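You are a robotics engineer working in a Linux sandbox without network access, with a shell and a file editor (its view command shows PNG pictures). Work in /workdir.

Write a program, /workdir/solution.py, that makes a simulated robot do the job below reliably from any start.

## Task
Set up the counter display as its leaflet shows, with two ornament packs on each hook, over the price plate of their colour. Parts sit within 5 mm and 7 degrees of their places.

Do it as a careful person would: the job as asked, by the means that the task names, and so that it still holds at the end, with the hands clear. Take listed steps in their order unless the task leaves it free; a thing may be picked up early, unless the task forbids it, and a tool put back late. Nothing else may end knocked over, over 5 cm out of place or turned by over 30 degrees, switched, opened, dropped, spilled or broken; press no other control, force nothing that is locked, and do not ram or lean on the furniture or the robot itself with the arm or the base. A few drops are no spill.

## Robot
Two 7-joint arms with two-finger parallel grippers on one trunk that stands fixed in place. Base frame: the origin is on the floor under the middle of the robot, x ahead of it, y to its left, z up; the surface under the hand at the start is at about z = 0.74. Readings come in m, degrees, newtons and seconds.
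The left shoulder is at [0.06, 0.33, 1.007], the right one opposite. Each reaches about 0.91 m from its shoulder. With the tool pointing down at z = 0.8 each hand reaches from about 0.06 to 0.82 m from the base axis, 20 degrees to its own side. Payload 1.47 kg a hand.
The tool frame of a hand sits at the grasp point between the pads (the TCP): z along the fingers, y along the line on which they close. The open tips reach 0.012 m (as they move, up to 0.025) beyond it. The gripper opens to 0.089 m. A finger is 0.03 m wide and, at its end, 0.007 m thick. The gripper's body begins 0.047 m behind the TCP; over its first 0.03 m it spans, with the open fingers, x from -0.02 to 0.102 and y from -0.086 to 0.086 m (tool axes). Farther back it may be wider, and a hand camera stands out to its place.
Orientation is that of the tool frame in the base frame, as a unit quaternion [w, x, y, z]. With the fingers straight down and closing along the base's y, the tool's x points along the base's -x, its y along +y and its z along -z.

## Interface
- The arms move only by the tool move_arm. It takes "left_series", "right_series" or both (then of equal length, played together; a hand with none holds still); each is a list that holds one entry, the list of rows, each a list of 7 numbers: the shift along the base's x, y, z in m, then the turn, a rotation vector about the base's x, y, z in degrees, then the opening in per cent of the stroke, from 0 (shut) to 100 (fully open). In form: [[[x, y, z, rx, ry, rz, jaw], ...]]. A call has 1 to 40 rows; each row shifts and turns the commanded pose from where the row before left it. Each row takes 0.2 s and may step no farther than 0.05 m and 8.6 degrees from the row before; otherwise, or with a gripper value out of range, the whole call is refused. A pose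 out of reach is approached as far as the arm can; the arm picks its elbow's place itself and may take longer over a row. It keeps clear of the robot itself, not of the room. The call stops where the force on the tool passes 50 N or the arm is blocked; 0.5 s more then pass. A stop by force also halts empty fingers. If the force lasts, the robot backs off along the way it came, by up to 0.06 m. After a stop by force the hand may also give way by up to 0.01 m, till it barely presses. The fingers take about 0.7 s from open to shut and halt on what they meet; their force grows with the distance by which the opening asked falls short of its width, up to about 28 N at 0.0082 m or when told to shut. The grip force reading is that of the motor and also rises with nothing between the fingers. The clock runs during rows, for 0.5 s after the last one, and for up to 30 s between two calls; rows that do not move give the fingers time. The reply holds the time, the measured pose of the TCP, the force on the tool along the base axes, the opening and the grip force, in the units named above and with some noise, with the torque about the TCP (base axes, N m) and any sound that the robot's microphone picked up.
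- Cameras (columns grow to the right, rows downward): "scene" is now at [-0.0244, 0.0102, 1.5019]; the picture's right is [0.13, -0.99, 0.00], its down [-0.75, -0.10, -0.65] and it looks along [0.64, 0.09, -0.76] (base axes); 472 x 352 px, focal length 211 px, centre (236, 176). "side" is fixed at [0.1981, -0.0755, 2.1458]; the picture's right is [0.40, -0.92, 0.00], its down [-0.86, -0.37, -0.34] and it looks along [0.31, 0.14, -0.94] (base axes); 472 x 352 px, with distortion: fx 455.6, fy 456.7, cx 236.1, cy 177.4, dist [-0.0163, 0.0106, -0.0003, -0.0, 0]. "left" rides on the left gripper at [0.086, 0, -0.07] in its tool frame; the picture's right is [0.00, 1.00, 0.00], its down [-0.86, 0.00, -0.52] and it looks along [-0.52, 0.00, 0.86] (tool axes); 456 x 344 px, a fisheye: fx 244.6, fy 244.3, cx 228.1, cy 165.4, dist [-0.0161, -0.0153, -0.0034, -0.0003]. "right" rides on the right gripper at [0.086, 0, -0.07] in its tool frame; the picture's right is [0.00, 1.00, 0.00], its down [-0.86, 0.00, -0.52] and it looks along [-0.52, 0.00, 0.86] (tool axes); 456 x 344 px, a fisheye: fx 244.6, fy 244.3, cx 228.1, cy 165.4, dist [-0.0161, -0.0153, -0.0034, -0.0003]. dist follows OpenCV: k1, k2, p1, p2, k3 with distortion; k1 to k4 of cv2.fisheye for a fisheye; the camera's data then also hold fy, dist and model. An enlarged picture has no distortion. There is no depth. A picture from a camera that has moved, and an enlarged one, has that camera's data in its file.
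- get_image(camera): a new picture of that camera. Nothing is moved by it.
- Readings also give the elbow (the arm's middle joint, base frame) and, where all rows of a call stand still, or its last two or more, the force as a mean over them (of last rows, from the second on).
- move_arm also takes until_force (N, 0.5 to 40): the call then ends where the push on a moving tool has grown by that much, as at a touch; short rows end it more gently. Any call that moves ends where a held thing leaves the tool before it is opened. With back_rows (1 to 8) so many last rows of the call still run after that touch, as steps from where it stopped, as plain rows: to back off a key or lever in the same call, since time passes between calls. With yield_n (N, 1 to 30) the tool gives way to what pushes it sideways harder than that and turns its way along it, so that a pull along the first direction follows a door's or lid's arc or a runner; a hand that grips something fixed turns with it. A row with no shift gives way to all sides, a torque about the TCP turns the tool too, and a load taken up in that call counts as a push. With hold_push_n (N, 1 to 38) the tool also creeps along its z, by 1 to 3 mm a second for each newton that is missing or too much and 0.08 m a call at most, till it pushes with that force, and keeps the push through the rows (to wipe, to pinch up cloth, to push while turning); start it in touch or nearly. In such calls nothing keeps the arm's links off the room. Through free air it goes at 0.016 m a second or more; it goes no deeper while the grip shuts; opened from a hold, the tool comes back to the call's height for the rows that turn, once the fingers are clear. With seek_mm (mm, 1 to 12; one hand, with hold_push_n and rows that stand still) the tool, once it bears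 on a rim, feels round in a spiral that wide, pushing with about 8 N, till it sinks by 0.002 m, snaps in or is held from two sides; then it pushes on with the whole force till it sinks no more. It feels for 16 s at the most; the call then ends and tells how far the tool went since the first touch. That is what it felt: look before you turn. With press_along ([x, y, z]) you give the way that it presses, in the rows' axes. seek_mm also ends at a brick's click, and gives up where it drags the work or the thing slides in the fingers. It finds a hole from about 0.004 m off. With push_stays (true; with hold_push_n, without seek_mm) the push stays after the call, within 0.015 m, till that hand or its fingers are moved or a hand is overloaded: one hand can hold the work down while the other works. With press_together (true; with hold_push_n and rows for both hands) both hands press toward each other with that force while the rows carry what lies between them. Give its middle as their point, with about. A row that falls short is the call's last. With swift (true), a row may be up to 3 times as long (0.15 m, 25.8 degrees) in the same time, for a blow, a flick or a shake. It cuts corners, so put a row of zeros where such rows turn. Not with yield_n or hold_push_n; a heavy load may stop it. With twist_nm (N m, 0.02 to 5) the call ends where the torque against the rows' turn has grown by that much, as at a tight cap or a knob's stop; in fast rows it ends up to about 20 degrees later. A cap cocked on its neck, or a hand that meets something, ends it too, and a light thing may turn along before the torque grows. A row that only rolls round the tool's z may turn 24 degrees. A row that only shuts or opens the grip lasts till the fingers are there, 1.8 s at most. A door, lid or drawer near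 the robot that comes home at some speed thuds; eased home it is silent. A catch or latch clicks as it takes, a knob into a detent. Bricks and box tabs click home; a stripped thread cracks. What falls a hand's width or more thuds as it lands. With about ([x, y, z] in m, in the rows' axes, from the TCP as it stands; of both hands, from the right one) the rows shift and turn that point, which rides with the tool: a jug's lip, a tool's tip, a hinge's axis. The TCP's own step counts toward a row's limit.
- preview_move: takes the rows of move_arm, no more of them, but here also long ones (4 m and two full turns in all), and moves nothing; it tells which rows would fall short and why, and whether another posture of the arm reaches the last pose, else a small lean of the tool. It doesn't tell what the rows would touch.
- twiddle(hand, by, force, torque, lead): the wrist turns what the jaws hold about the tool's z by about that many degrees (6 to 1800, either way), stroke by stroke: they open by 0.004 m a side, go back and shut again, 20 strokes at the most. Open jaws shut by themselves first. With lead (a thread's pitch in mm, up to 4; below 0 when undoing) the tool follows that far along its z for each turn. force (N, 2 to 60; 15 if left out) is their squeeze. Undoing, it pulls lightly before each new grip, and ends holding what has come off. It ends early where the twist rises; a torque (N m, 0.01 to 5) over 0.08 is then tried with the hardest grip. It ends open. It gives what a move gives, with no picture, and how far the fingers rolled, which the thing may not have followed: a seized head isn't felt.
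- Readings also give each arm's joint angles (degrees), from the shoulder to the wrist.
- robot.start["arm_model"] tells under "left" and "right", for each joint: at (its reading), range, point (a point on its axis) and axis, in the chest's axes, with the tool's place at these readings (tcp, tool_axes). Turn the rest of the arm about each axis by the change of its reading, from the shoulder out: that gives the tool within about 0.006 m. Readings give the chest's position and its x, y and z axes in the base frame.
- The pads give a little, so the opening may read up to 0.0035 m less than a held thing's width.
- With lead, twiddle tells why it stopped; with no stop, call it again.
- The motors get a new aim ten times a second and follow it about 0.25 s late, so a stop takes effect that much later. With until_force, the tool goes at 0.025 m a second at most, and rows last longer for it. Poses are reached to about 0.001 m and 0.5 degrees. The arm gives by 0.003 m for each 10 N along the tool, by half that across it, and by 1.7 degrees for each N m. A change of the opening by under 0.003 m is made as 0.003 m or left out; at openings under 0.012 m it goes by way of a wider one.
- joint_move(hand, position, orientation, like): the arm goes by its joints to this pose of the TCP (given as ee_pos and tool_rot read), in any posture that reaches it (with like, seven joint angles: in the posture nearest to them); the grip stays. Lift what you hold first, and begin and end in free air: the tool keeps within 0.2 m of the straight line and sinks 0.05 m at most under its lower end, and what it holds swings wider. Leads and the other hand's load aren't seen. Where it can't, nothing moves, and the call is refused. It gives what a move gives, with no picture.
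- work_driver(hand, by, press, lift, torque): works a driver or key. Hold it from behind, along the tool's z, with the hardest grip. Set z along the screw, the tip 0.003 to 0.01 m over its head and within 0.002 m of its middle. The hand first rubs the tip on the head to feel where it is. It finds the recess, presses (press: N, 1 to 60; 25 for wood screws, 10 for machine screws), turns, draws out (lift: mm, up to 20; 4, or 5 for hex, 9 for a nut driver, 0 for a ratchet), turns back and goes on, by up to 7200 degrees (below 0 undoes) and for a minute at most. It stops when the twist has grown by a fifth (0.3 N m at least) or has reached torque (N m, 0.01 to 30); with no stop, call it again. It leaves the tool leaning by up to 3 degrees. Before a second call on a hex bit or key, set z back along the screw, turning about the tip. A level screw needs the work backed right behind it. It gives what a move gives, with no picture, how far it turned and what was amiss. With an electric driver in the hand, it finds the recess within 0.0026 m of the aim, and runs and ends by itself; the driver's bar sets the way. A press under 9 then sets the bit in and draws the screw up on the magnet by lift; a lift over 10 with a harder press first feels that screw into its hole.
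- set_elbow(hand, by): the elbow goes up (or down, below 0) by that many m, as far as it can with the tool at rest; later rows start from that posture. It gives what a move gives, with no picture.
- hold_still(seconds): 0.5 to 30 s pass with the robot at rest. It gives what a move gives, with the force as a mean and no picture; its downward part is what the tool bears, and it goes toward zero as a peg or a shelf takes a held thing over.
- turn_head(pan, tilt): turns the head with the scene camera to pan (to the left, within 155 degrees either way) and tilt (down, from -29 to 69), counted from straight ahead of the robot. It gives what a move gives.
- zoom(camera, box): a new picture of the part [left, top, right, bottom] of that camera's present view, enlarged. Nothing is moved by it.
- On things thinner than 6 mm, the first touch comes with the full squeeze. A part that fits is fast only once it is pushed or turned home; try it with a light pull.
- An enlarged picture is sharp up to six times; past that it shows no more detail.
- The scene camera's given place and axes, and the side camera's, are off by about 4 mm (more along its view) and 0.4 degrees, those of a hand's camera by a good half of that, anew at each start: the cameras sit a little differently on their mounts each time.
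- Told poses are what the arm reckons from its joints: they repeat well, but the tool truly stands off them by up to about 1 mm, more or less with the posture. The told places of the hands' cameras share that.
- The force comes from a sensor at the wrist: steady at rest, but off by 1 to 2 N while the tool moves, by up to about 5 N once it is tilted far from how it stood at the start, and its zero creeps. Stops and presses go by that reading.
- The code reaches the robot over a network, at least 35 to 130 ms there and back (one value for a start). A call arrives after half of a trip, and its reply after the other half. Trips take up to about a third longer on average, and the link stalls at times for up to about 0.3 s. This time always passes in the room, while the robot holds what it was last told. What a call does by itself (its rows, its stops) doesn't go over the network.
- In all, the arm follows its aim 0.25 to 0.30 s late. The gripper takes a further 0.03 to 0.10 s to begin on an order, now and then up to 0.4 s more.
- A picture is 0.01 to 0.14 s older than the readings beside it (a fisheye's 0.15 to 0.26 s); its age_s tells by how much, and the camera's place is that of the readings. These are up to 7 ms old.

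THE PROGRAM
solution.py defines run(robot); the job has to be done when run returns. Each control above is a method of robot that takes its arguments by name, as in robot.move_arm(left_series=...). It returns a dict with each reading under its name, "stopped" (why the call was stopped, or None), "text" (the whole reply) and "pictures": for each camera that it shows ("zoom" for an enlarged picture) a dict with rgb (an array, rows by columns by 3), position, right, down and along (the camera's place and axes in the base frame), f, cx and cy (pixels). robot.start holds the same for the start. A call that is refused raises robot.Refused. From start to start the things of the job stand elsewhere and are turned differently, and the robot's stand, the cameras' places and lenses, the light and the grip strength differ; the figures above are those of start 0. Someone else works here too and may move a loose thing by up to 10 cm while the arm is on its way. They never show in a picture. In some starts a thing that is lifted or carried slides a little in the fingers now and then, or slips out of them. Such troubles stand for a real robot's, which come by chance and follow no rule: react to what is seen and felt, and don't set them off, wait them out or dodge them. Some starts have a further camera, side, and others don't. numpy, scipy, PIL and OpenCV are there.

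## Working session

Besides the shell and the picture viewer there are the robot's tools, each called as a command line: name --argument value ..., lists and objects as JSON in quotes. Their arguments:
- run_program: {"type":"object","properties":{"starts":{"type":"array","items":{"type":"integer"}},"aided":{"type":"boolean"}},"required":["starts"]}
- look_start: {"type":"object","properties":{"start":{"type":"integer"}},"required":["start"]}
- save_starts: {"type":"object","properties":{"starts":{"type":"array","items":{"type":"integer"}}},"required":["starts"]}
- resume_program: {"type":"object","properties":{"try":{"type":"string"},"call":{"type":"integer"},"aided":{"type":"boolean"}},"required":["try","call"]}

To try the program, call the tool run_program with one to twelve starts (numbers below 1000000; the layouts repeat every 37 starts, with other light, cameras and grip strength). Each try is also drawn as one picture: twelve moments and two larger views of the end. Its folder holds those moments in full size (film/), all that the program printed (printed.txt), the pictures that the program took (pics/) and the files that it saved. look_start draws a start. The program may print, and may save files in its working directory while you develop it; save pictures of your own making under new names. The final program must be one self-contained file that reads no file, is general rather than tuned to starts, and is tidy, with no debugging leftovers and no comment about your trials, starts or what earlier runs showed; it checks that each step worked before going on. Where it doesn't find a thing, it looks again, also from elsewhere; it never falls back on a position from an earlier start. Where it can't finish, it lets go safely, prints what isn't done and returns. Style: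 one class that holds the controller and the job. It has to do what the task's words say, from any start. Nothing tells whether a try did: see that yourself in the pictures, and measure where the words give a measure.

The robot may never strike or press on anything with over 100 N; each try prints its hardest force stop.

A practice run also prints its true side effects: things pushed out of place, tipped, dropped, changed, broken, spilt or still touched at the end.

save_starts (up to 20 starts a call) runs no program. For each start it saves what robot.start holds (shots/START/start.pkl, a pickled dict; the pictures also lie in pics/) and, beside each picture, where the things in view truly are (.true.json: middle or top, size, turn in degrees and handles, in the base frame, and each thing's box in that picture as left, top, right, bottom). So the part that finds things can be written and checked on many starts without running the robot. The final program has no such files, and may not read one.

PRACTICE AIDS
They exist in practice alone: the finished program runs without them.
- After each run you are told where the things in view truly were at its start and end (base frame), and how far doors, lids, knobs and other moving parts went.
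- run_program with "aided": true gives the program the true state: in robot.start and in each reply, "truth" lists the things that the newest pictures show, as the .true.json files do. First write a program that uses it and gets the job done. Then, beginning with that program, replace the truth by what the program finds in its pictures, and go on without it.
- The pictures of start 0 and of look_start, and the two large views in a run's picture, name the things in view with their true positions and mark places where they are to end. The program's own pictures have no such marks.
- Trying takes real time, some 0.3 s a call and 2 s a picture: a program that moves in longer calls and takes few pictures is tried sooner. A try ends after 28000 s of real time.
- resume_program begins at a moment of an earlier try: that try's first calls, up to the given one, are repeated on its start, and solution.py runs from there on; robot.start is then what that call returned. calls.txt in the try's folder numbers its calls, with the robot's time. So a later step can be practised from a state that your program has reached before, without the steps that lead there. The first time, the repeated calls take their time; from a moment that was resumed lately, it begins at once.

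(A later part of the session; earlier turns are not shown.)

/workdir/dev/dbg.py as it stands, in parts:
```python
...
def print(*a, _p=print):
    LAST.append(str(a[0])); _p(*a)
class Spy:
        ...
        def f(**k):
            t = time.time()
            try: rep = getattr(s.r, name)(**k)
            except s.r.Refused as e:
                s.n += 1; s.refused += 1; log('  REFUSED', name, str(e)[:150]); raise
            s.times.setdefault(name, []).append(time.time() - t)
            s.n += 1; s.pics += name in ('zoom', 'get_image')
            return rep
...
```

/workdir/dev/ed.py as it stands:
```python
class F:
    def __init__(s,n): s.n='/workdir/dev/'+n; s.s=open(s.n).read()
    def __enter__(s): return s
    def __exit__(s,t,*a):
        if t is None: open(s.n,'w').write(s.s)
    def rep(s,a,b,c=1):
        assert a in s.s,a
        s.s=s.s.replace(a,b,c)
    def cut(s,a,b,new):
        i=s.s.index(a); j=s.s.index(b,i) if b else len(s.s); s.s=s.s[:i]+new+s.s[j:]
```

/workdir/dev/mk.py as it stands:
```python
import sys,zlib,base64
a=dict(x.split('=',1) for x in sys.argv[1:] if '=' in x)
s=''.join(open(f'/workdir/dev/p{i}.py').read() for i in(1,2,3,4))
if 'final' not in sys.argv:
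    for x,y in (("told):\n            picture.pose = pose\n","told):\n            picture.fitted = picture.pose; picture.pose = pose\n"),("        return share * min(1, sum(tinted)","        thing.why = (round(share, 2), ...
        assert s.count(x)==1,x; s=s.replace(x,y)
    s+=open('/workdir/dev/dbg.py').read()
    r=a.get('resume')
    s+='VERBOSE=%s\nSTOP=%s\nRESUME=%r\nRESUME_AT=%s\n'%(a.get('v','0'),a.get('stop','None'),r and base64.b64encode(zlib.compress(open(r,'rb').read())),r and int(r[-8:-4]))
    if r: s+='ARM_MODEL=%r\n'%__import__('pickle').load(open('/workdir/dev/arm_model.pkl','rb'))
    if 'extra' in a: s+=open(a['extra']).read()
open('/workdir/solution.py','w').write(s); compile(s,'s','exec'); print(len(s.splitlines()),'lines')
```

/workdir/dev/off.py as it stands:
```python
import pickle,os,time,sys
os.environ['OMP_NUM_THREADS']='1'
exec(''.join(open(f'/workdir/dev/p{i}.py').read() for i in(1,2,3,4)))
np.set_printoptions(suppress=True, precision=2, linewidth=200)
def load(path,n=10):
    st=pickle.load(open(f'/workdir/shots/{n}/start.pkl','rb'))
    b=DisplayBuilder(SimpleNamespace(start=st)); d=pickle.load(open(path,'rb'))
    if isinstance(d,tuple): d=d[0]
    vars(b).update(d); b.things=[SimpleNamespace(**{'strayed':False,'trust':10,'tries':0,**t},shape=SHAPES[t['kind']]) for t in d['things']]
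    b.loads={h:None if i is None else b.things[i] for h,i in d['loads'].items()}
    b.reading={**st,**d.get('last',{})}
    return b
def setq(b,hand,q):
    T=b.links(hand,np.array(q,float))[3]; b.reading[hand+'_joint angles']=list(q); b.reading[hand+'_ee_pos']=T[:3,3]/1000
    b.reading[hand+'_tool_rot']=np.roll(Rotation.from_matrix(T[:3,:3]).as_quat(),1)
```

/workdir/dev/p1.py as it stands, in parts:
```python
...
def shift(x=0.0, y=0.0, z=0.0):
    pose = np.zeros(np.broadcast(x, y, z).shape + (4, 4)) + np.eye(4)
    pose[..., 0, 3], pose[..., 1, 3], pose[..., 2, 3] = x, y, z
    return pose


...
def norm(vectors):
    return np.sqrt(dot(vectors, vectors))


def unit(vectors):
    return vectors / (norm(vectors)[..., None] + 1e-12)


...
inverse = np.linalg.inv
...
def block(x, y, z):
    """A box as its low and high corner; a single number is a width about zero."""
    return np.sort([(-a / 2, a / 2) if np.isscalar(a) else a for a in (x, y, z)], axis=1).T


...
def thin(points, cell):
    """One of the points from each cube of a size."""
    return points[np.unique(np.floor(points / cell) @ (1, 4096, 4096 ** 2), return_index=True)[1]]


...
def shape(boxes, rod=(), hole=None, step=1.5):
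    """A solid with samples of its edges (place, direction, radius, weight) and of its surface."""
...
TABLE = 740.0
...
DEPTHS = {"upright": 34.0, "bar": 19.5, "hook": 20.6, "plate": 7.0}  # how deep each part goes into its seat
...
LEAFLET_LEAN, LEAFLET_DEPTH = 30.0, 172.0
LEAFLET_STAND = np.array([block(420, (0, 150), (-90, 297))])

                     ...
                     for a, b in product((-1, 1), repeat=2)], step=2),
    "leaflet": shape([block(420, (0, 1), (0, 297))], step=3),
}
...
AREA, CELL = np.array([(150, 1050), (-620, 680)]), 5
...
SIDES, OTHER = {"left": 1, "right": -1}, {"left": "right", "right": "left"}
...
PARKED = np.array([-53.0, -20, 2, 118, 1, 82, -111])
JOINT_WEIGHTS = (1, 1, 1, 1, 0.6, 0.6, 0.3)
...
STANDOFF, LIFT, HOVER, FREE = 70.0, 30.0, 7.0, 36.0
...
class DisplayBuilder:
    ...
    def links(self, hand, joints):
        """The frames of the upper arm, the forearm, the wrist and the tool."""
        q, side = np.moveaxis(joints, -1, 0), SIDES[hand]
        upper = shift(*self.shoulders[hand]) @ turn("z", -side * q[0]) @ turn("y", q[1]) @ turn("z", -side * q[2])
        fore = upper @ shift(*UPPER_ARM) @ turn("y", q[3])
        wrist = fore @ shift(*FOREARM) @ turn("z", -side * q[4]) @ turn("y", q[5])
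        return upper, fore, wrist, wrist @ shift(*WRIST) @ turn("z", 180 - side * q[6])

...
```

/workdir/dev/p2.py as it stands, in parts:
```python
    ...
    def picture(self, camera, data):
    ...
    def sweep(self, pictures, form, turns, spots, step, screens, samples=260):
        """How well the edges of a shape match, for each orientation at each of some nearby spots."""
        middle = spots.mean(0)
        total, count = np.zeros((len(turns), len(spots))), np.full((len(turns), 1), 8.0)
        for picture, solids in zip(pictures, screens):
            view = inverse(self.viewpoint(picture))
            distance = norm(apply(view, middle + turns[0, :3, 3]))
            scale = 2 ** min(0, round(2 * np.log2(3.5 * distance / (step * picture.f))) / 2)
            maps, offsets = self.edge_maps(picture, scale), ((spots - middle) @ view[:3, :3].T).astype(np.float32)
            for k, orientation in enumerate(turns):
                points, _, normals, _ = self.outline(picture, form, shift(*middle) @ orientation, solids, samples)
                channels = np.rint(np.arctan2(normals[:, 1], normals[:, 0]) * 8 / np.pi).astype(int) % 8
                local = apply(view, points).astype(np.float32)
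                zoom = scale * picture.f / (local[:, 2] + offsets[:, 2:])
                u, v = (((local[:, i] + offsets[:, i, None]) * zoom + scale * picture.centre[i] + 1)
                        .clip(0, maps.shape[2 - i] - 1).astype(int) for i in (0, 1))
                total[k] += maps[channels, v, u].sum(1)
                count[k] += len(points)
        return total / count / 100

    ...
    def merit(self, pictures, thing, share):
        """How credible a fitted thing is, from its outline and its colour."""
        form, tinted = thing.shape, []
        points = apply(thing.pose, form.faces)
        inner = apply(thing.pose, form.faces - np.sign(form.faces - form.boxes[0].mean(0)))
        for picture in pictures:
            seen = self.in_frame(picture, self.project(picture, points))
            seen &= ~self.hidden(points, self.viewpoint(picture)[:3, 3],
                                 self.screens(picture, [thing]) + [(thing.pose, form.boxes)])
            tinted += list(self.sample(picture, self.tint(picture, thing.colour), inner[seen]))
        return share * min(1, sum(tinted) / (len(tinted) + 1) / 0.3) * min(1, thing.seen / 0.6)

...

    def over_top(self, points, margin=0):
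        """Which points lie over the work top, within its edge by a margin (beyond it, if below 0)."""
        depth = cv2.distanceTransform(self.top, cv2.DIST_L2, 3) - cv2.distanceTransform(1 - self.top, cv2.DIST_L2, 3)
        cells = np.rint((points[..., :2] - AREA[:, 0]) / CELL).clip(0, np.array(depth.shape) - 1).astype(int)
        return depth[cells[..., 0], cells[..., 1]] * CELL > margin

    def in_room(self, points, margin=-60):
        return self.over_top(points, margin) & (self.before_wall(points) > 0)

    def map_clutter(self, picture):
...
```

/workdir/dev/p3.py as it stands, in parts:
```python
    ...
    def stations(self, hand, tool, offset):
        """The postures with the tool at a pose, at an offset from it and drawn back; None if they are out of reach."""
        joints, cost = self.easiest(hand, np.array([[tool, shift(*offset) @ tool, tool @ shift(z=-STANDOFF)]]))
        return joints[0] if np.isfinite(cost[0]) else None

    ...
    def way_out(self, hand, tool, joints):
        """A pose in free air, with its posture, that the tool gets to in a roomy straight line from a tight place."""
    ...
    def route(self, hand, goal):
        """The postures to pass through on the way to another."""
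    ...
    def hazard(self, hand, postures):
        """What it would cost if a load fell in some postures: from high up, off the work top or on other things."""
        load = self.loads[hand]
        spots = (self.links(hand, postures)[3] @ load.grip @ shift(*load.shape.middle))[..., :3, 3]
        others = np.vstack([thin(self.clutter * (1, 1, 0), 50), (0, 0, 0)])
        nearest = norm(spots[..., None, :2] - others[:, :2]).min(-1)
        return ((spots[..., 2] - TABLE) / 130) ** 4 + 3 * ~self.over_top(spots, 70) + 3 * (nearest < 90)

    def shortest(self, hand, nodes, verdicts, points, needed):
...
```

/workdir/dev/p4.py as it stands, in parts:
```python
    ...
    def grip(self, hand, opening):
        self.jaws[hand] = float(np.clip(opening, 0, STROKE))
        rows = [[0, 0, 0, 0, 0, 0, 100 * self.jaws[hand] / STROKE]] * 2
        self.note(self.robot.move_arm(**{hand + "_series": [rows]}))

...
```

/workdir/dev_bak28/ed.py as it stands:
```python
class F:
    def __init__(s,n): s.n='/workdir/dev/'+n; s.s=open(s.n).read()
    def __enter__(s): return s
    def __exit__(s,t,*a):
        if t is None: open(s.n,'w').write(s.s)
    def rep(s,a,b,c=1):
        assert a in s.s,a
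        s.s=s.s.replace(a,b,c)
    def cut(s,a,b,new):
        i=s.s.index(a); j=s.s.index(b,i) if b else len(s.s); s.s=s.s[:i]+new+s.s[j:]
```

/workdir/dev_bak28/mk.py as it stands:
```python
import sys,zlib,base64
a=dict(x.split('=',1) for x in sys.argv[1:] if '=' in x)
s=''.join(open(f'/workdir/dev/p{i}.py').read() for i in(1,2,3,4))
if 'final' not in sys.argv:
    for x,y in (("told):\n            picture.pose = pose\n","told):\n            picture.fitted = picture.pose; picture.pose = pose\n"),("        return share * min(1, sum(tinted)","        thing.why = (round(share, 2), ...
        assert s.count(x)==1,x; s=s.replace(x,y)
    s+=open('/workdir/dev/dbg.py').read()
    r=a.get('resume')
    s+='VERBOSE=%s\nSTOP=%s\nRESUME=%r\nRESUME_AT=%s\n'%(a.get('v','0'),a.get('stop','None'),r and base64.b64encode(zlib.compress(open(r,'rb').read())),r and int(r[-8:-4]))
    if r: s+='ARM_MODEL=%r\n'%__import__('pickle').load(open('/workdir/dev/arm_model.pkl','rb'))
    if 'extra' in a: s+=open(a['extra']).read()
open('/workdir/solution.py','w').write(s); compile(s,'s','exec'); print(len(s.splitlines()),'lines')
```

```bash
cd /workdir/dev; python3 - <<'E'
from ed import F
with F('p1.py') as f:
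    f.rep('shape([block(420, (0, 1), (0, 297))], step=3)','shape([block(428, (0, 1), (0, 297))], step=3)')
    f.rep('block(420, (0, 150), (-90, 297))','block(428, (0, 150), (-90, 297))')
with F('p2.py') as f:
    f.rep('zoom = scale * picture.f / (local[:, 2] + offsets[:, 2:])','zoom = scale * picture.f / np.maximum(local[:, 2] + offsets[:, 2:], 1)')
    f.rep('''        return share * min(1, sum(tinted) / (len(tinted) + 1) / 0.3) * min(1, thing.seen / 0.6)''',
'''        in_sight = thing.seen / (0.9 if thing.kind == "leaflet" else 0.6)
        return share * min(1, sum(tinted) / (len(tinted) + 1) / 0.3) * min(1, in_sight)''')
    f.rep('''    def over_top(self, points, margin=0):
        """Which points lie over the work top, within its edge by a margin (beyond it, if below 0)."""
''','''    def inset(self, points):
        """How far points lie within the edge of the work top; below 0 beyond it."""
''')
    f.rep('''        return depth[cells[..., 0], cells[..., 1]] * CELL > margin
''','''        return depth[cells[..., 0], cells[..., 1]] * CELL

    def over_top(self, points, margin=0):
        return self.inset(points) > margin
''')
E
cat > t_carry.py <<'E'
exec(open('/workdir/dev/off.py').read())
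if os.environ.get('HZ'): exec(open(os.environ['HZ']).read())
R=[];T=[];out=[];N=[];E=[]
for path,h,i,frame,width,target,pth in pickle.load(open(sys.argv[1],'rb')):
    b=load(path); b.visits=[]; b.chance=np.random.default_rng(1)
    for x in SIDES: setq(b,x,PARKED)
    t=b.things[i]; kind=t.kind; tool=t.pose@frame; up=shift(z=max(LIFT,DEPTHS.get(kind,0)+HOVER))@tool
    q=b.stations(h,tool,up[:3,3]-tool[:3,3])[1]; setq(b,h,q); b.reading[h+'_opening']=width/1000
    t.grip=inverse(frame); t.width=width; b.loads[h]=t
    g,q=b.way_out(h,b.tool(h),q); setq(b,h,q)
    tool=target@frame; J=b.stations(h,tool,pth[0])
    goal=b.way_out(h,*b.way_out(h,shift(*pth[0]+6*unit(pth[0]-pth[1]))@tool,J[1]))[1]
    t0=time.time()
    try: r=b.route(h,goal)
    except Setback: out.append('FAIL'); continue
    T.append(time.time()-t0)
    Q=np.vstack([np.linspace(a,c,2+int(norm((a-c)*JOINT_WEIGHTS)/3)) for a,c in zip(r,r[1:])]); s=b.links(h,Q)[3]@t.grip@np.r_[t.shape.middle,1]
    R.append(np.mean(((s[:,2]-TABLE)/300)**4*0.4)); N.append((len(r)-1,len(Q))); e=np.exp(-b.inset(s).clip(0)/(0.45*(s[:,2]-TABLE)+10)); E.append(e.mean())
    out.append('%s%d %.0f/%.0f/%.0f e%.2f/%.2f/%.2f'%(kind[:2],len(r)-1,s[0,2],s[:,2].max(),s[-1,2],e[0],e.max(),e[-1]))
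if len(sys.argv)>2: print(' | '.join(out))
print('risk %.4f max %.3f edge %.4f cpu %.1f max %.1f'%(np.mean(R),max(R),np.mean(E),np.mean(T),max(T)),'legs,steps',np.mean(N,0),out.count('FAIL'))
E
cat > hz1.py <<'E'
def hazard(self, hand, postures):
        load = self.loads[hand]
        spots = (self.links(hand, postures)[3] @ load.grip @ shift(*load.shape.middle))[..., :3, 3]
        others = np.vstack([thin(self.clutter * (1, 1, 0), 50), (0, 0, 0)])
        nearest = norm(spots[..., None, :2] - others[:, :2]).min(-1)
        height = (spots[..., 2] - TABLE).clip(0)
        return (height / 160) ** 4 + 40 * np.exp(-self.inset(spots).clip(-20) / (0.45 * height + 10)) + 3 * (nearest < 90)
DisplayBuilder.hazard=hazard
E
time ( python3 t_carry.py carry_a.pkl v > /tmp/c0.txt & HZ=hz1.py python3 t_carry.py carry_a.pkl v > /tmp/c1.txt; wait ); cat /tmp/c0.txt /tmp/c1.txt
```

```text
Still running in the background as job /tmp/bash_jobs.1000/9f75a76ac984 (pid 11985).
```

```bash
cat /tmp/c0.txt /tmp/c1.txt; cat /tmp/bash_jobs.1000/9f75a76ac984/{stdout,stderr,rc} 2>/dev/null | tail -8; ps aux | grep t_carry | head
```

```text
up2 877/898/898 e0.03/0.04/0.04 | up2 877/898/898 e0.04/0.06/0.06 | ba2 797/951/951 e0.39/0.39/0.08 | ho3 793/956/956 e0.04/0.07/0.07 | ho2 793/956/956 e0.14/0.14/0.07 | ho3 793/957/956 e0.18/0.21/0.09 | ho2 864/958/956 e0.36/0.36/0.10 | ho2 793/956/956 e0.14/0.27/0.10 | pl3 806/822/812 e0.00/0.05/0.05 | pl2 806/815/815 e0.00/0.03/0.02 | pl3 806/940/940 e0.01/0.23/0.23 | pa5 864/992/889 e0.23/0.23/0.16 | pa4 848/895/886 e0.23/0.33/0.18 | pa3 880/895/884 e0.25/0.27/0.17 | pa3 816/885/881 e0.30/0.30/0.20 | pa3 870/883/881 e0.09/0.31/0.11 | up1 877/898/898 e0.02/0.04/0.04 | up2 877/929/904 e0.02/0.10/0.07 | ba2 797/950/950 e0.45/0.45/0.09 | ho4 801/957/957 e0.28/0.28/0.08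 | ho3 793/956/956 e0.05/0.12/0.09 | ho3 793/959/956 e0.12/0.20/0.11 | pl3 806/821/805 e0.01/0.11/0.03 | pl3 813/822/815 e0.00/0.04/0.01 | pl3 806/822/812 e0.02/0.17/0.03 | pa2 824/881/881 e0.06/0.18/0.13 | pa1 816/879/879 e0.47/0.47/0.09 | pa2 816/886/879 e0.12/0.34/0.08 | pa2 848/896/879 e0.10/0.15/0.11 | pa2 819/876/876 e0.06/0.14/0.08 | pa1 816/876/876 e0.14/0.14/0.07 | up2 877/898/898 e0.03/0.07/0.04 | up2 877/898/898 e0.03/0.05/0.04 | ba4 821/951/951 e0.07/0.34/0.07 | ho3 793/957/956 e0.02/0.08/0.08 | ho4 793/956/956 e0.21/0.29/0.07 | ho3 793/956/956 e0.06/0.15/0.08 | pl2 814/848/810 e0.00/0.05/0.04 | pl2 805/815/815 e0.00/0.02/0.02 | pl2 806/806/804 e0.01/0.07/0.07 | pa2 843/879/879 e0.06/0.09/0.09 | pa2 816/886/886 e0.10/0.23/0.14 | pa1 816/884/884 e0.25/0.25/0.17 | pa3 816/895/895 e0.22/0.25/0.10 | pa2 816/876/876 e0.24/0.24/0.10 | pa2 816/881/881 e0.42/0.42/0.14
risk 0.0187 max 0.071 edge 0.1028 cpu 3.7 max 40.0 legs,steps [ 2.48 37.8 ] 0
up2 877/898/898 e0.03/0.05/0.04 | up3 877/898/898 e0.04/0.06/0.06 | ba2 797/951/951 e0.39/0.39/0.08 | ho3 793/957/956 e0.04/0.08/0.07 | ho3 793/956/956 e0.14/0.14/0.07 | ho4 793/956/956 e0.18/0.18/0.09 | ho3 864/958/956 e0.36/0.36/0.10 | ho2 793/956/956 e0.14/0.27/0.10 | pl4 806/826/812 e0.00/0.05/0.05 | pl3 806/823/815 e0.00/0.03/0.02 | pl3 806/942/940 e0.01/0.23/0.23 | pa4 864/997/889 e0.23/0.23/0.16 | pa3 848/908/886 e0.23/0.23/0.18 | pa3 880/897/884 e0.25/0.25/0.17 | pa3 816/909/881 e0.30/0.30/0.20 | pa3 870/881/881 e0.09/0.13/0.11 | up1 877/898/898 e0.02/0.04/0.04 | up2 877/921/904 e0.02/0.09/0.07 | ba3 797/950/950 e0.45/0.45/0.09 | ho3 801/962/957 e0.28/0.28/0.08 | ho5 793/974/956 e0.05/0.13/0.09 | ho3 793/962/956 e0.12/0.15/0.11 | pl5 806/822/805 e0.01/0.08/0.03 | pl4 813/825/815 e0.00/0.03/0.01 | pl4 806/812/812 e0.02/0.15/0.03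 | pa2 824/881/881 e0.06/0.14/0.13 | pa1 816/879/879 e0.47/0.47/0.09 | pa3 816/917/879 e0.12/0.12/0.08 | pa2 848/896/879 e0.10/0.15/0.11 | pa2 819/876/876 e0.06/0.08/0.08 | pa1 816/876/876 e0.14/0.14/0.07 | up3 877/898/898 e0.03/0.04/0.04 | up2 877/898/898 e0.03/0.05/0.04 | ba4 821/966/951 e0.07/0.22/0.07 | ho3 793/956/956 e0.02/0.09/0.08 | ho3 793/963/956 e0.21/0.21/0.07 | ho3 793/964/956 e0.06/0.08/0.08 | pl3 814/847/810 e0.00/0.04/0.04 | pl2 805/823/815 e0.00/0.02/0.02 | pl3 806/806/804 e0.01/0.07/0.07 | pa2 843/879/879 e0.06/0.09/0.09 | pa3 816/886/886 e0.10/0.17/0.14 | pa3 816/884/884 e0.25/0.25/0.17 | pa5 816/895/895 e0.22/0.22/0.10 | pa2 816/876/876 e0.24/0.24/0.10 | pa1 816/887/881 e0.42/0.42/0.14
risk 0.0199 max 0.069 edge 0.0797 cpu 4.1 max 30.7 legs,steps [ 2.85 37.61] 0
up2 877/898/898 e0.03/0.05/0.04 | up3 877/898/898 e0.04/0.06/0.06 | ba2 797/951/951 e0.39/0.39/0.08 | ho3 793/957/956 e0.04/0.08/0.07 | ho3 793/956/956 e0.14/0.14/0.07 | ho4 793/956/956 e0.18/0.18/0.09 | ho3 864/958/956 e0.36/0.36/0.10 | ho2 793/956/956 e0.14/0.27/0.10 | pl4 806/826/812 e0.00/0.05/0.05 | pl3 806/823/815 e0.00/0.03/0.02 | pl3 806/942/940 e0.01/0.23/0.23 | pa4 864/997/889 e0.23/0.23/0.16 | pa3 848/908/886 e0.23/0.23/0.18 | pa3 880/897/884 e0.25/0.25/0.17 | pa3 816/909/881 e0.30/0.30/0.20 | pa3 870/881/881 e0.09/0.13/0.11 | up1 877/898/898 e0.02/0.04/0.04 | up2 877/921/904 e0.02/0.09/0.07 | ba3 797/950/950 e0.45/0.45/0.09 | ho3 801/962/957 e0.28/0.28/0.08 | ho5 793/974/956 e0.05/0.13/0.09 | ho3 793/962/956 e0.12/0.15/0.11 | pl5 806/822/805 e0.01/0.08/0.03 | pl4 813/825/815 e0.00/0.03/0.01 | pl4 806/812/812 e0.02/0.15/0.03 | pa2 824/881/881 e0.06/0.14/0.13 | pa1 816/879/879 e0.47/0.47/0.09 | pa3 816/917/879 e0.12/0.12/0.08 | pa2 848/896/879 e0.10/0.15/0.11 | pa2 819/876/876 e0.06/0.08/0.08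 | pa1 816/876/876 e0.14/0.14/0.07 | up3 877/898/898 e0.03/0.04/0.04 | up2 877/898/898 e0.03/0.05/0.04 | ba4 821/966/951 e0.07/0.22/0.07 | ho3 793/956/956 e0.02/0.09/0.08 | ho3 793/963/956 e0.21/0.21/0.07 | ho3 793/964/956 e0.06/0.08/0.08 | pl3 814/847/810 e0.00/0.04/0.04 | pl2 805/823/815 e0.00/0.02/0.02 | pl3 806/806/804 e0.01/0.07/0.07 | pa2 843/879/879 e0.06/0.09/0.09 | pa3 816/886/886 e0.10/0.17/0.14 | pa3 816/884/884 e0.25/0.25/0.17 | pa5 816/895/895 e0.22/0.22/0.10 | pa2 816/876/876 e0.24/0.24/0.10 | pa1 816/887/881 e0.42/0.42/0.14
risk 0.0199 max 0.069 edge 0.0797 cpu 4.1 max 30.7 legs,steps [ 2.85 37.61] 0
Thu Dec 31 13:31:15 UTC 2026

real	9m53.198s
user	18m42.939s
sys	0m0.696s
0
agent    12219  0.0  0.0   4320  2636 ?        S    14:28   0:00 grep t_carry
```

```bash
cd /workdir/dev; python3 - <<'E'
from ed import F
with F('p3.py') as f:
    f.rep('''        return ((spots[..., 2] - TABLE) / 130) ** 4 + 3 * ~self.over_top(spots, 70) + 3 * (nearest < 90)
''','''        height = (spots[..., 2] - TABLE).clip(0)
        overboard = np.exp(-self.inset(spots).clip(-20) / (0.45 * height + 10))
        return (height / 160) ** 4 + 40 * overboard + 3 * (nearest < 90)
''')
E
python3 mk.py final; cd ..; python3 -m pyflakes solution.py 2>&1 | head; python3 -c "import solution; print('ok')"; awk 'length>120' solution.py | wc -l; wc -l solution.py; grep -n "pickle\|open(\|Debug" solution.py; md5sum solution.py; cp solution.py dev/final_a.py
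```

```text
2039 lines
python3.13: No module named pyflakes
ok
0
2039 solution.py
1613e92562754bd5a308bc66ab6a79d5  solution.py
```

run_program --starts '[144,145,146,147,167,169,173,185]'

```text
start 144: the program ran to its end; ended at 1117 s after 676 calls; force stops 0; side effects: none; picture: runs/029_start144/film.png
truly, at the start (base frame, m): display base middle [0.648, 0.104, 0.763], turned -93.0 degrees; slotted upright middle [0.74, 0.368, 0.82], turned -96.0 degrees; slotted upright middle [0.733, 0.298, 0.82], turned 84.0 degrees; notched crossbar middle [0.456, 0.044, 0.755], turned -90.0 degrees; bar hook middle [0.529, 0.151, 0.755], turned -152.0 degrees; snowflake ornament pack middle [0.45, -0.223, 0.778], turned -116.0 degrees; snowflake ornament pack middle [0.545, -0.109, 0.778], turned 172.0 degrees; price plate middle [0.652, 0.342, 0.76], turned -96.0 degrees; bar hook middle [0.692, 0.487, 0.755], turned -172.0 degrees; penguin ornament pack middle [0.693, -0.192, 0.778], turned 69.0 degrees; penguin ornament pack middle [0.758, 0.065, 0.778], turned -80.0 degrees; price plate middle [0.691, 0.338, 0.76], turned -96.0 degrees; bar hook middle [0.498, 0.368, 0.755], turned -109.0 degrees; star ornament pack middle [0.531, -0.199, 0.778], turned 64.0 degrees; star ornament pack middle [0.623, -0.274, 0.778], turned -10.0 degrees; price plate middle [0.612, 0.346, 0.76], turned -96.0 degrees
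truly, at the end (base frame, m): display base middle [0.648, 0.104, 0.763], turned -93.0 degrees; slotted upright middle [0.694, 0.23, 0.827], turned -93.0 degrees; slotted upright middle [0.68, -0.026, 0.827], turned 87.0 degrees; notched crossbar middle [0.687, 0.102, 0.893], turned 87.0 degrees; bar hook middle [0.648, 0.03, 0.896], turned -93.0 degrees; snowflake ornament pack middle [0.64, 0.18, 0.852], turned -94.0 degrees; snowflake ornament pack middle [0.663, 0.178, 0.853], turned 87.0 degrees; price plate middle [0.597, 0.182, 0.767], turned -94.0 degrees; bar hook middle [0.656, 0.179, 0.896], turned -93.0 degrees; penguin ornament pack middle [0.638, 0.105, 0.852], turned 87.0 degrees; penguin ornament pack middle [0.658, 0.103, 0.853], turned -94.0 degrees; price plate middle [0.593, 0.108, 0.767], turned -93.0 degrees; bar hook middle [0.652, 0.103, 0.896], turned -93.0 degrees; star ornament pack middle [0.654, 0.029, 0.853], turned -93.0 degrees; star ornament pack middle [0.633, 0.03, 0.852], turned 90.0 degrees; price plate middle [0.589, 0.032, 0.767], turned 87.0 degrees
The display is set up.

start 145: the program ran to its end; ended at 1141 s after 652 calls; force stops 0; side effects: none; picture: runs/029_start145/film.png
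truly, at the start (base frame, m): display base middle [0.655, -0.037, 0.763], turned -71.0 degrees; slotted upright middle [0.723, 0.286, 0.82], turned -101.0 degrees; slotted upright middle [0.709, 0.217, 0.82], turned 79.0 degrees; notched crossbar middle [0.475, -0.041, 0.755], turned -73.0 degrees; bar hook middle [0.494, 0.16, 0.755], turned -113.0 degrees; snowflake ornament pack middle [0.572, -0.419, 0.778], turned -178.0 degrees; snowflake ornament pack middle [0.622, -0.307, 0.778], turned 43.0 degrees; price plate middle [0.633, 0.268, 0.76], turned -101.0 degrees; bar hook middle [0.481, 0.23, 0.755], turned -125.0 degrees; penguin ornament pack middle [0.456, -0.243, 0.778], turned 164.0 degrees; penguin ornament pack middle [0.7, -0.273, 0.778], turned 38.0 degrees; price plate middle [0.672, 0.26, 0.76], turned -101.0 degrees; bar hook middle [0.509, 0.324, 0.755], turned 61.0 degrees; star ornament pack middle [0.549, -0.274, 0.778], turned -137.0 degrees; star ornament pack middle [0.516, -0.337, 0.778], turned -77.0 degrees; price plate middle [0.593, 0.275, 0.76], turned -101.0 degrees
truly, at the end (base frame, m): display base middle [0.655, -0.037, 0.763], turned -71.0 degrees; slotted upright middle [0.734, -0.145, 0.827], turned 109.0 degrees; slotted upright middle [0.65, 0.097, 0.827], turned -71.0 degrees; notched crossbar middle [0.691, -0.024, 0.893], turned 109.0 degrees; bar hook middle [0.659, -0.036, 0.896], turned -71.0 degrees; snowflake ornament pack middle [0.641, 0.038, 0.853], turned 109.0 degrees; snowflake ornament pack middle [0.621, 0.031, 0.852], turned -72.0 degrees; price plate middle [0.578, 0.016, 0.767], turned 109.0 degrees; bar hook middle [0.634, 0.036, 0.896], turned -71.0 degrees; penguin ornament pack middle [0.665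, -0.034, 0.853], turned -70.0 degrees; penguin ornament pack middle [0.645, -0.041, 0.852], turned 109.0 degrees; price plate middle [0.603, -0.055, 0.767], turned -71.0 degrees; bar hook middle [0.683, -0.107, 0.896], turned -71.0 degrees; star ornament pack middle [0.671, -0.111, 0.852], turned -70.0 degrees; star ornament pack middle [0.689, -0.105, 0.853], turned -71.0 degrees; price plate middle [0.627, -0.126, 0.767], turned -71.0 degrees
The display is set up.

start 146: the program ran to its end; ended at 1090 s after 658 calls; force stops 0; side effects: none; picture: runs/029_start146/film.png
truly, at the start (base frame, m): display base middle [0.689, -0.019, 0.763], turned -96.0 degrees; slotted upright middle [0.769, 0.258, 0.82], turned -89.0 degrees; slotted upright middle [0.77, 0.188, 0.82], turned 91.0 degrees; notched crossbar middle [0.55, -0.049, 0.755], turned -84.0 degrees; bar hook middle [0.537, 0.151, 0.755], turned 37.0 degrees; snowflake ornament pack middle [0.775, -0.361, 0.778], turned -21.0 degrees; snowflake ornament pack middle [0.598, -0.301, 0.778], turned 139.0 degrees; price plate middle [0.685, 0.222, 0.76], turned -89.0 degrees; bar hook middle [0.49, -0.063, 0.755], turned 179.0 degrees; penguin ornament pack middle [0.518, -0.266, 0.778], turned 158.0 degrees; penguin ornament pack middle [0.66, -0.319, 0.778], turned -52.0 degrees; price plate middle [0.725, 0.223, 0.76], turned -89.0 degrees; bar hook middle [0.559, 0.243, 0.755], turned -66.0 degrees; star ornament pack middle [0.729, -0.308, 0.778], turned -8.0 degrees; star ornament pack middle [0.649, -0.223, 0.778], turned -82.0 degrees; price plate middle [0.645, 0.222, 0.76], turned -89.0 degrees
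truly, at the end (base frame, m): display base middle [0.689, -0.019, 0.763], turned -96.0 degrees; slotted upright middle [0.742, 0.104, 0.827], turned -96.0 degrees; slotted upright middle [0.713, -0.15, 0.827], turned 84.0 degrees; notched crossbar middle [0.727, -0.024, 0.893], turned 84.0 degrees; bar hook middle [0.701, 0.054, 0.896], turned -96.0 degrees; snowflake ornament pack middle [0.709, 0.053, 0.853], turned -97.0 degrees; snowflake ornament pack middle [0.687, 0.056, 0.852], turned 84.0 degrees; price plate middle [0.642, 0.062, 0.767], turned 84.0 degrees; bar hook middle [0.692, -0.02, 0.896], turned -96.0 degrees; penguin ornament pack middle [0.7, -0.021, 0.853], turned -97.0 degrees; penguin ornament pack middle [0.678, -0.018, 0.852], turned 84.0 degrees; price plate middle [0.634, -0.012, 0.767], turned -96.0 degrees; bar hook middle [0.684, -0.095, 0.896], turned -96.0 degrees; star ornament pack middle [0.691, -0.095, 0.853], turned 83.0 degrees; star ornament pack middle [0.669, -0.093, 0.852], turned -96.0 degrees; price plate middle [0.626, -0.087, 0.767], turned -97.0 degrees
The display is set up.

start 147: the program ran to its end; ended at 1099 s after 652 calls; force stops 0; side effects: none; picture: runs/029_start147/film.png
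truly, at the start (base frame, m): display base middle [0.656, 0.086, 0.763], turned -93.0 degrees; slotted upright middle [0.701, 0.354, 0.82], turned -92.0 degrees; slotted upright middle [0.698, 0.284, 0.82], turned 88.0 degrees; notched crossbar middle [0.523, 0.097, 0.755], turned -106.0 degrees; bar hook middle [0.444, 0.222, 0.755], turned 15.0 degrees; snowflake ornament pack middle [0.592, -0.218, 0.778], turned 154.0 degrees; snowflake ornament pack middle [0.828, -0.192, 0.778], turned -80.0 degrees; price plate middle [0.615, 0.322, 0.76], turned -92.0 degrees; bar hook middle [0.553, 0.457, 0.755], turned 117.0 degrees; penguin ornament pack middle [0.651, -0.135, 0.778], turned -115.0 degrees; penguin ornament pack middle [0.711, -0.148, 0.778], turned 12.0 degrees; price plate middle [0.654, 0.321, 0.76], turned -92.0 degrees; bar hook middle [0.757, 0.342, 0.755], turned -177.0 degrees; star ornament pack middle [0.858, -0.281, 0.778], turned 102.0 degrees; star ornament pack middle [0.512, -0.076, 0.778], turned -160.0 degrees; price plate middle [0.575, 0.324, 0.76], turned -92.0 degrees
truly, at the end (base frame, m): display base middle [0.656, 0.086, 0.763], turned -93.0 degrees; slotted upright middle [0.703, 0.212, 0.827], turned -93.0 degrees; slotted upright middle [0.688, -0.044, 0.827], turned 87.0 degrees; notched crossbar middle [0.695, 0.083, 0.893], turned 87.0 degrees; bar hook middle [0.661, 0.085, 0.896], turned -93.0 degrees; snowflake ornament pack middle [0.673, 0.159, 0.853], turned -93.0 degrees; snowflake ornament pack middle [0.65, 0.161, 0.852], turned -93.0 degrees; price plate middle [0.606, 0.164, 0.767], turned 86.0 degrees; bar hook middle [0.665, 0.16, 0.896], turned -93.0 degrees; penguin ornament pack middle [0.669,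 0.084, 0.853], turned 87.0 degrees; penguin ornament pack middle [0.646, 0.086, 0.852], turned -92.0 degrees; price plate middle [0.601, 0.09, 0.767], turned -93.0 degrees; bar hook middle [0.656, 0.01, 0.896], turned -93.0 degrees; star ornament pack middle [0.638, 0.011, 0.852], turned 87.0 degrees; star ornament pack middle [0.662, 0.01, 0.853], turned -93.0 degrees; price plate middle [0.597, 0.014, 0.767], turned -93.0 degrees
The display is set up.

start 167: the program ran to its end; ended at 1563 s after 855 calls; force stops 0; side effects: none; picture: runs/029_start167/film.png
truly, at the start (base frame, m): display base middle [0.651, -0.012, 0.763], turned 87.0 degrees; slotted upright middle [0.718, 0.265, 0.82], turned -110.0 degrees; slotted upright middle [0.694, 0.199, 0.82], turned 70.0 degrees; notched crossbar middle [0.528, -0.057, 0.755], turned -87.0 degrees; bar hook middle [0.749, 0.407, 0.755], turned 94.0 degrees; snowflake ornament pack middle [0.447, -0.127, 0.778], turned -10.0 degrees; snowflake ornament pack middle [0.574, -0.296, 0.778], turned 14.0 degrees; price plate middle [0.626, 0.261, 0.76], turned -110.0 degrees; bar hook middle [0.487, 0.374, 0.755], turned 91.0 degrees; penguin ornament pack middle [0.741, -0.218, 0.778], turned 69.0 degrees; penguin ornament pack middle [0.583, -0.22, 0.778], turned -127.0 degrees; price plate middle [0.663, 0.247, 0.76], turned -110.0 degrees; bar hook middle [0.432, 0.027, 0.755], turned -173.0 degrees; star ornament pack middle [0.688, -0.253, 0.778], turned -80.0 degrees; star ornament pack middle [0.824, -0.338, 0.778], turned -95.0 degrees; price plate middle [0.588, 0.274, 0.76], turned -110.0 degrees
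truly, at the end (base frame, m): display base middle [0.651, -0.012, 0.763], turned 87.0 degrees; slotted upright middle [0.619, 0.119, 0.827], turned -93.0 degrees; slotted upright middle [0.604, -0.137, 0.827], turned 87.0 degrees; notched crossbar middle [0.613, -0.009, 0.893], turned -93.0 degrees; bar hook middle [0.652, 0.065, 0.896], turned 87.0 degrees; snowflake ornament pack middle [0.659, -0.087, 0.851], turned 86.0 degrees; snowflake ornament pack middle [0.637, -0.086, 0.853], turned 86.0 degrees; price plate middle [0.701, -0.09, 0.767], turned -93.0 degrees; bar hook middle [0.648, -0.01, 0.896], turned 87.0 degrees; penguin ornament pack middle [0.662, -0.011, 0.851], turned 87.0 degrees; penguin ornament pack middle [0.64, -0.01, 0.853], turned 86.0 degrees; price plate middle [0.706, -0.016, 0.767], turned -93.0 degrees; bar hook middle [0.643, -0.086, 0.896], turned 87.0 degrees; star ornament pack middle [0.647, 0.065, 0.853], turned 87.0 degrees; star ornament pack middle [0.668, 0.064, 0.851], turned -94.0 degrees; price plate middle [0.71, 0.06, 0.767], turned 87.0 degrees
Setback: the hook is not where it was.
The display is set up.

start 169: the program ran to its end; ended at 1518 s after 828 calls; force stops 0; side effects: none; picture: runs/029_start169/film.png
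truly, at the start (base frame, m): display base middle [0.635, 0.026, 0.763], turned 93.0 degrees; slotted upright middle [0.731, 0.29, 0.82], turned -90.0 degrees; slotted upright middle [0.732, 0.22, 0.82], turned 90.0 degrees; notched crossbar middle [0.666, -0.206, 0.751], turned -179.0 degrees; bar hook middle [0.623, 0.391, 0.755], turned -165.0 degrees; snowflake ornament pack middle [0.444, -0.163, 0.778], turned 0.0 degrees; snowflake ornament pack middle [0.809, -0.269, 0.778], turned 4.0 degrees; price plate middle [0.647, 0.255, 0.76], turned -90.0 degrees; bar hook middle [0.524, 0.297, 0.755], turned 131.0 degrees; penguin ornament pack middle [0.434, -0.293, 0.778], turned 42.0 degrees; penguin ornament pack middle [0.522, -0.248, 0.778], turned 162.0 degrees; price plate middle [0.687, 0.255, 0.76], turned -90.0 degrees; bar hook middle [0.675, 0.376, 0.755], turned -178.0 degrees; star ornament pack middle [0.654, -0.268, 0.778], turned 100.0 degrees; star ornament pack middle [0.7, -0.161, 0.778], turned 174.0 degrees; price plate middle [0.607, 0.255, 0.76], turned -90.0 degrees
truly, at the end (base frame, m): display base middle [0.635, 0.026, 0.763], turned 93.0 degrees; slotted upright middle [0.589, 0.151, 0.827], turned -87.0 degrees; slotted upright middle [0.603, -0.105, 0.827], turned 93.0 degrees; notched crossbar middle [0.596, 0.024, 0.893], turned -87.0 degrees; bar hook middle [0.635, -0.05, 0.896], turned 93.0 degrees; snowflake ornament pack middle [0.629, -0.05, 0.853], turned -88.0 degrees; snowflake ornament pack middle [0.653, -0.049, 0.852], turned 92.0 degrees; price plate middle [0.694, -0.046, 0.767], turned 94.0 degrees; bar hook middle [0.631, 0.025, 0.896], turned 93.0 degrees; penguin ornament pack middle [0.644, 0.026,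 0.852], turned -88.0 degrees; penguin ornament pack middle [0.623, 0.025, 0.854], turned -88.0 degrees; price plate middle [0.69, 0.028, 0.767], turned 93.0 degrees; bar hook middle [0.627, 0.101, 0.896], turned 93.0 degrees; star ornament pack middle [0.621, 0.101, 0.853], turned -87.0 degrees; star ornament pack middle [0.641, 0.102, 0.852], turned 93.0 degrees; price plate middle [0.686, 0.104, 0.767], turned -87.0 degrees
The display is set up.

start 173: the program ran to its end; ended at 1293 s after 761 calls; force stops 0; side effects: none; picture: runs/029_start173/film.png
truly, at the start (base frame, m): display base middle [0.632, 0.029, 0.763], turned -109.0 degrees; slotted upright middle [0.722, 0.332, 0.82], turned -89.0 degrees; slotted upright middle [0.724, 0.262, 0.82], turned 91.0 degrees; notched crossbar middle [0.441, -0.027, 0.755], turned -90.0 degrees; bar hook middle [0.822, 0.268, 0.755], turned 105.0 degrees; snowflake ornament pack middle [0.53, -0.175, 0.778], turned 94.0 degrees; snowflake ornament pack middle [0.599, -0.286, 0.778], turned 111.0 degrees; price plate middle [0.638, 0.295, 0.76], turned -89.0 degrees; bar hook middle [0.464, 0.221, 0.755], turned 171.0 degrees; penguin ornament pack middle [0.664, -0.215, 0.778], turned -20.0 degrees; penguin ornament pack middle [0.528, -0.307, 0.778], turned -103.0 degrees; price plate middle [0.678, 0.296, 0.76], turned -89.0 degrees; bar hook middle [0.676, 0.395, 0.755], turned 77.0 degrees; star ornament pack middle [0.475, -0.271, 0.778], turned -99.0 degrees; star ornament pack middle [0.727, -0.321, 0.778], turned -54.0 degrees; price plate middle [0.598, 0.295, 0.76], turned -89.0 degrees
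truly, at the end (base frame, m): display base middle [0.632, 0.029, 0.763], turned -109.0 degrees; slotted upright middle [0.71, 0.137, 0.827], turned -109.0 degrees; slotted upright middle [0.629, -0.105, 0.827], turned 71.0 degrees; notched crossbar middle [0.669, 0.016, 0.893], turned 71.0 degrees; bar hook middle [0.612, -0.043, 0.896], turned -109.0 degrees; snowflake ornament pack middle [0.666, 0.096, 0.853], turned 71.0 degrees; snowflake ornament pack middle [0.646, 0.103, 0.852], turned -108.0 degrees; price plate middle [0.604, 0.118, 0.767], turned 72.0 degrees; bar hook middle [0.66, 0.098, 0.896], turned -109.0 degrees; penguin ornament pack middle [0.624, 0.031, 0.852], turned 71.0 degrees; penguin ornament pack middle [0.643, 0.025, 0.853], turned 72.0 degrees; price plate middle [0.58, 0.047, 0.767], turned -109.0 degrees; bar hook middle [0.636, 0.027, 0.896], turned -109.0 degrees; star ornament pack middle [0.597, -0.038, 0.852], turned 72.0 degrees; star ornament pack middle [0.618, -0.045, 0.853], turned -108.0 degrees; price plate middle [0.556, -0.025, 0.767], turned -109.0 degrees
Setback: the pack slipped out of the right hand.
Setback: the right arm did not reach its posture: stopped (right hand): the held thing left the tool; the commanded pose is now the measured one.
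The display is set up.

start 185: the program ran to its end; ended at 1067 s after 619 calls; force stops 0; side effects: none; picture: runs/029_start185/film.png
truly, at the start (base frame, m): display base middle [0.648, 0.062, 0.763], turned -64.0 degrees; slotted upright middle [0.705, 0.427, 0.82], turned -85.0 degrees; slotted upright middle [0.71, 0.357, 0.82], turned 95.0 degrees; notched crossbar middle [0.48, 0.122, 0.755], turned -92.0 degrees; bar hook middle [0.695, 0.489, 0.755], turned 80.0 degrees; snowflake ornament pack middle [0.827, -0.113, 0.778], turned 155.0 degrees; snowflake ornament pack middle [0.451, -0.103, 0.778], turned 127.0 degrees; price plate middle [0.623, 0.385, 0.76], turned -85.0 degrees; bar hook middle [0.427, 0.26, 0.755], turned -179.0 degrees; penguin ornament pack middle [0.879, -0.194, 0.778], turned -78.0 degrees; penguin ornament pack middle [0.644, -0.236, 0.778], turned -140.0 degrees; price plate middle [0.663, 0.388, 0.76], turned -85.0 degrees; bar hook middle [0.772, 0.462, 0.755], turned 14.0 degrees; star ornament pack middle [0.464, -0.192, 0.778], turned -77.0 degrees; star ornament pack middle [0.638, -0.159, 0.778], turned 75.0 degrees; price plate middle [0.583, 0.382, 0.76], turned -85.0 degrees
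truly, at the end (base frame, m): display base middle [0.648, 0.061, 0.763], turned -64.0 degrees; slotted upright middle [0.739, -0.037, 0.827], turned 116.0 degrees; slotted upright middle [0.628, 0.194, 0.827], turned -64.0 degrees; notched crossbar middle [0.683, 0.078, 0.893], turned 116.0 degrees; bar hook middle [0.652, 0.063, 0.896], turned -64.0 degrees; snowflake ornament pack middle [0.606, 0.124, 0.852], turned 115.0 degrees; snowflake ornament pack middle [0.626, 0.134, 0.853], turned 116.0 degrees; price plate middle [0.566, 0.105, 0.767], turned 116.0 degrees; bar hook middle [0.62, 0.131, 0.896], turned -64.0 degrees; penguin ornament pack middle [0.638, 0.056, 0.852], turned -65.0 degrees; penguin ornament pack middle [0.657, 0.065, 0.853], turned 116.0 degrees; price plate middle [0.598, 0.038, 0.767], turned -64.0 degrees; bar hook middle [0.685, -0.004, 0.896], turned -64.0 degrees; star ornament pack middle [0.672, -0.01, 0.852], turned -64.0 degrees; star ornament pack middle [0.69, -0.001, 0.853], turned -65.0 degrees; price plate middle [0.631, -0.03, 0.767], turned 116.0 degrees
The display is set up.
```

```bash
cd /workdir; md5sum solution.py; ls runs/029_start173 runs/029_start173/film; cat runs/029_start173/printed.txt; grep -n "left the tool" runs/029_start1*/calls.txt | cut -c1-300; cat dev/chk.py | head -40
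```

```text
1613e92562754bd5a308bc66ab6a79d5  solution.py
runs/029_start173:
calls.txt
film
film.png
pics
printed.txt
solution.py

runs/029_start173/film:
00_0s.png
01_45s.png
02_79s.png
03_137s.png
04_210s.png
05_299s.png
06_429s.png
07_603s.png
08_825s.png
09_964s.png
10_1132s.png
11_1293s.png
Setback: the pack slipped out of the right hand.
Setback: the right arm did not reach its posture: stopped (right hand): the held thing left the tool; the commanded pose is now the measured one.
The display is set up.
from dimfit import *
st=pickle.load(open('/workdir/shots/0/start.pkl','rb'))
def fk(m,q):
    R=np.eye(3);p=np.zeros(3); pts=[]
    for a,c,d in zip(m['axis'],m['point'],np.radians(np.array(q)-m['at'])):
        a=np.array(a)/np.linalg.norm(a);c=np.array(c); pts.append(R@c+p)
        E=Rot.from_rotvec(a*d).as_matrix(); p=p+R@(c-E@c); R=R@E
    return R@m['tcp']+p+[0,0,1.007],R@np.array(m['tool_axes']).T,np.array(pts)+[0,0,1.007]
sh=pickle.load(open('/workdir/runs/005_start0/shots.pkl','rb'))+pickle.load(open('/workdir/runs/006_start0/shots.pkl','rb'))
seen=set()
for s in sh:
    for h in('left','right'):
        q=tuple(s['state'][h+'_joint angles'])
        if q in seen: continue
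        seen.add(q); p,R,P=fk(st['arm_model'][h],q)
        print(h,np.round((p-s['state'][h+'_ee_pos'])*1000,1),np.round(np.degrees(Rot.from_matrix(R.T@q2R(s['state'][h+'_tool_rot'])).magnitude()),2),np.round((P[3]-s['state'][h+'_elbow'])*1000))
for h in('left','right'):
    p,R,P=fk(st['arm_model'][h],[0]*7); print(np.round(p,4),np.round(R,3),np.round(P,4))
sh=pickle.load(open('/workdir/runs/006_start0/shots.pkl','rb'))
ims=[]
for i in(5,7,9,11,3,6):
    s=sh[i]; k=2; im=cv2.resize(s['rgb'][:,:,::-1].copy(),None,fx=k,fy=k,interpolation=cv2.INTER_CUBIC)
    p=np.array(s['state']['left_ee_pos']);R=q2R(s['state']['left_tool_rot'])
    T=np.eye(4);T[:3,:3]=R;T[:3,3]=p*1000; M=np.linalg.inv(camT(s,np.array([-0.18,1.51,-0.58,-0.05,-0.06,-0.07])))@T
    ax=0 if i in(5,3) else 1; stp=10 if i in(5,7,9,11) else 50; n=12 if stp==10 else 8
    for a in range(-n,n+1):
        for b in range(-n-3,4):
            X=np.zeros((1,3));X[0,ax]=a*stp;X[0,2]=b*stp; u=prj(s,M,X)[0]*k
            cv2.circle(im,tuple(u.astype(int)),3 if(a%5==0 and b%5==0) else 1,(0,0,255) if a*b else (0,255,0),-1)
    ims.append(im)
mont(ims,'/workdir/v/a.png',3,0.72)
im=sh[0]['rgb'][:,:,::-1]; cv2.imwrite('/workdir/v/b.png',cv2.resize(im[100:330,50:456],None,fx=4,fy=4,interpolation=cv2.INTER_CUBIC))
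```

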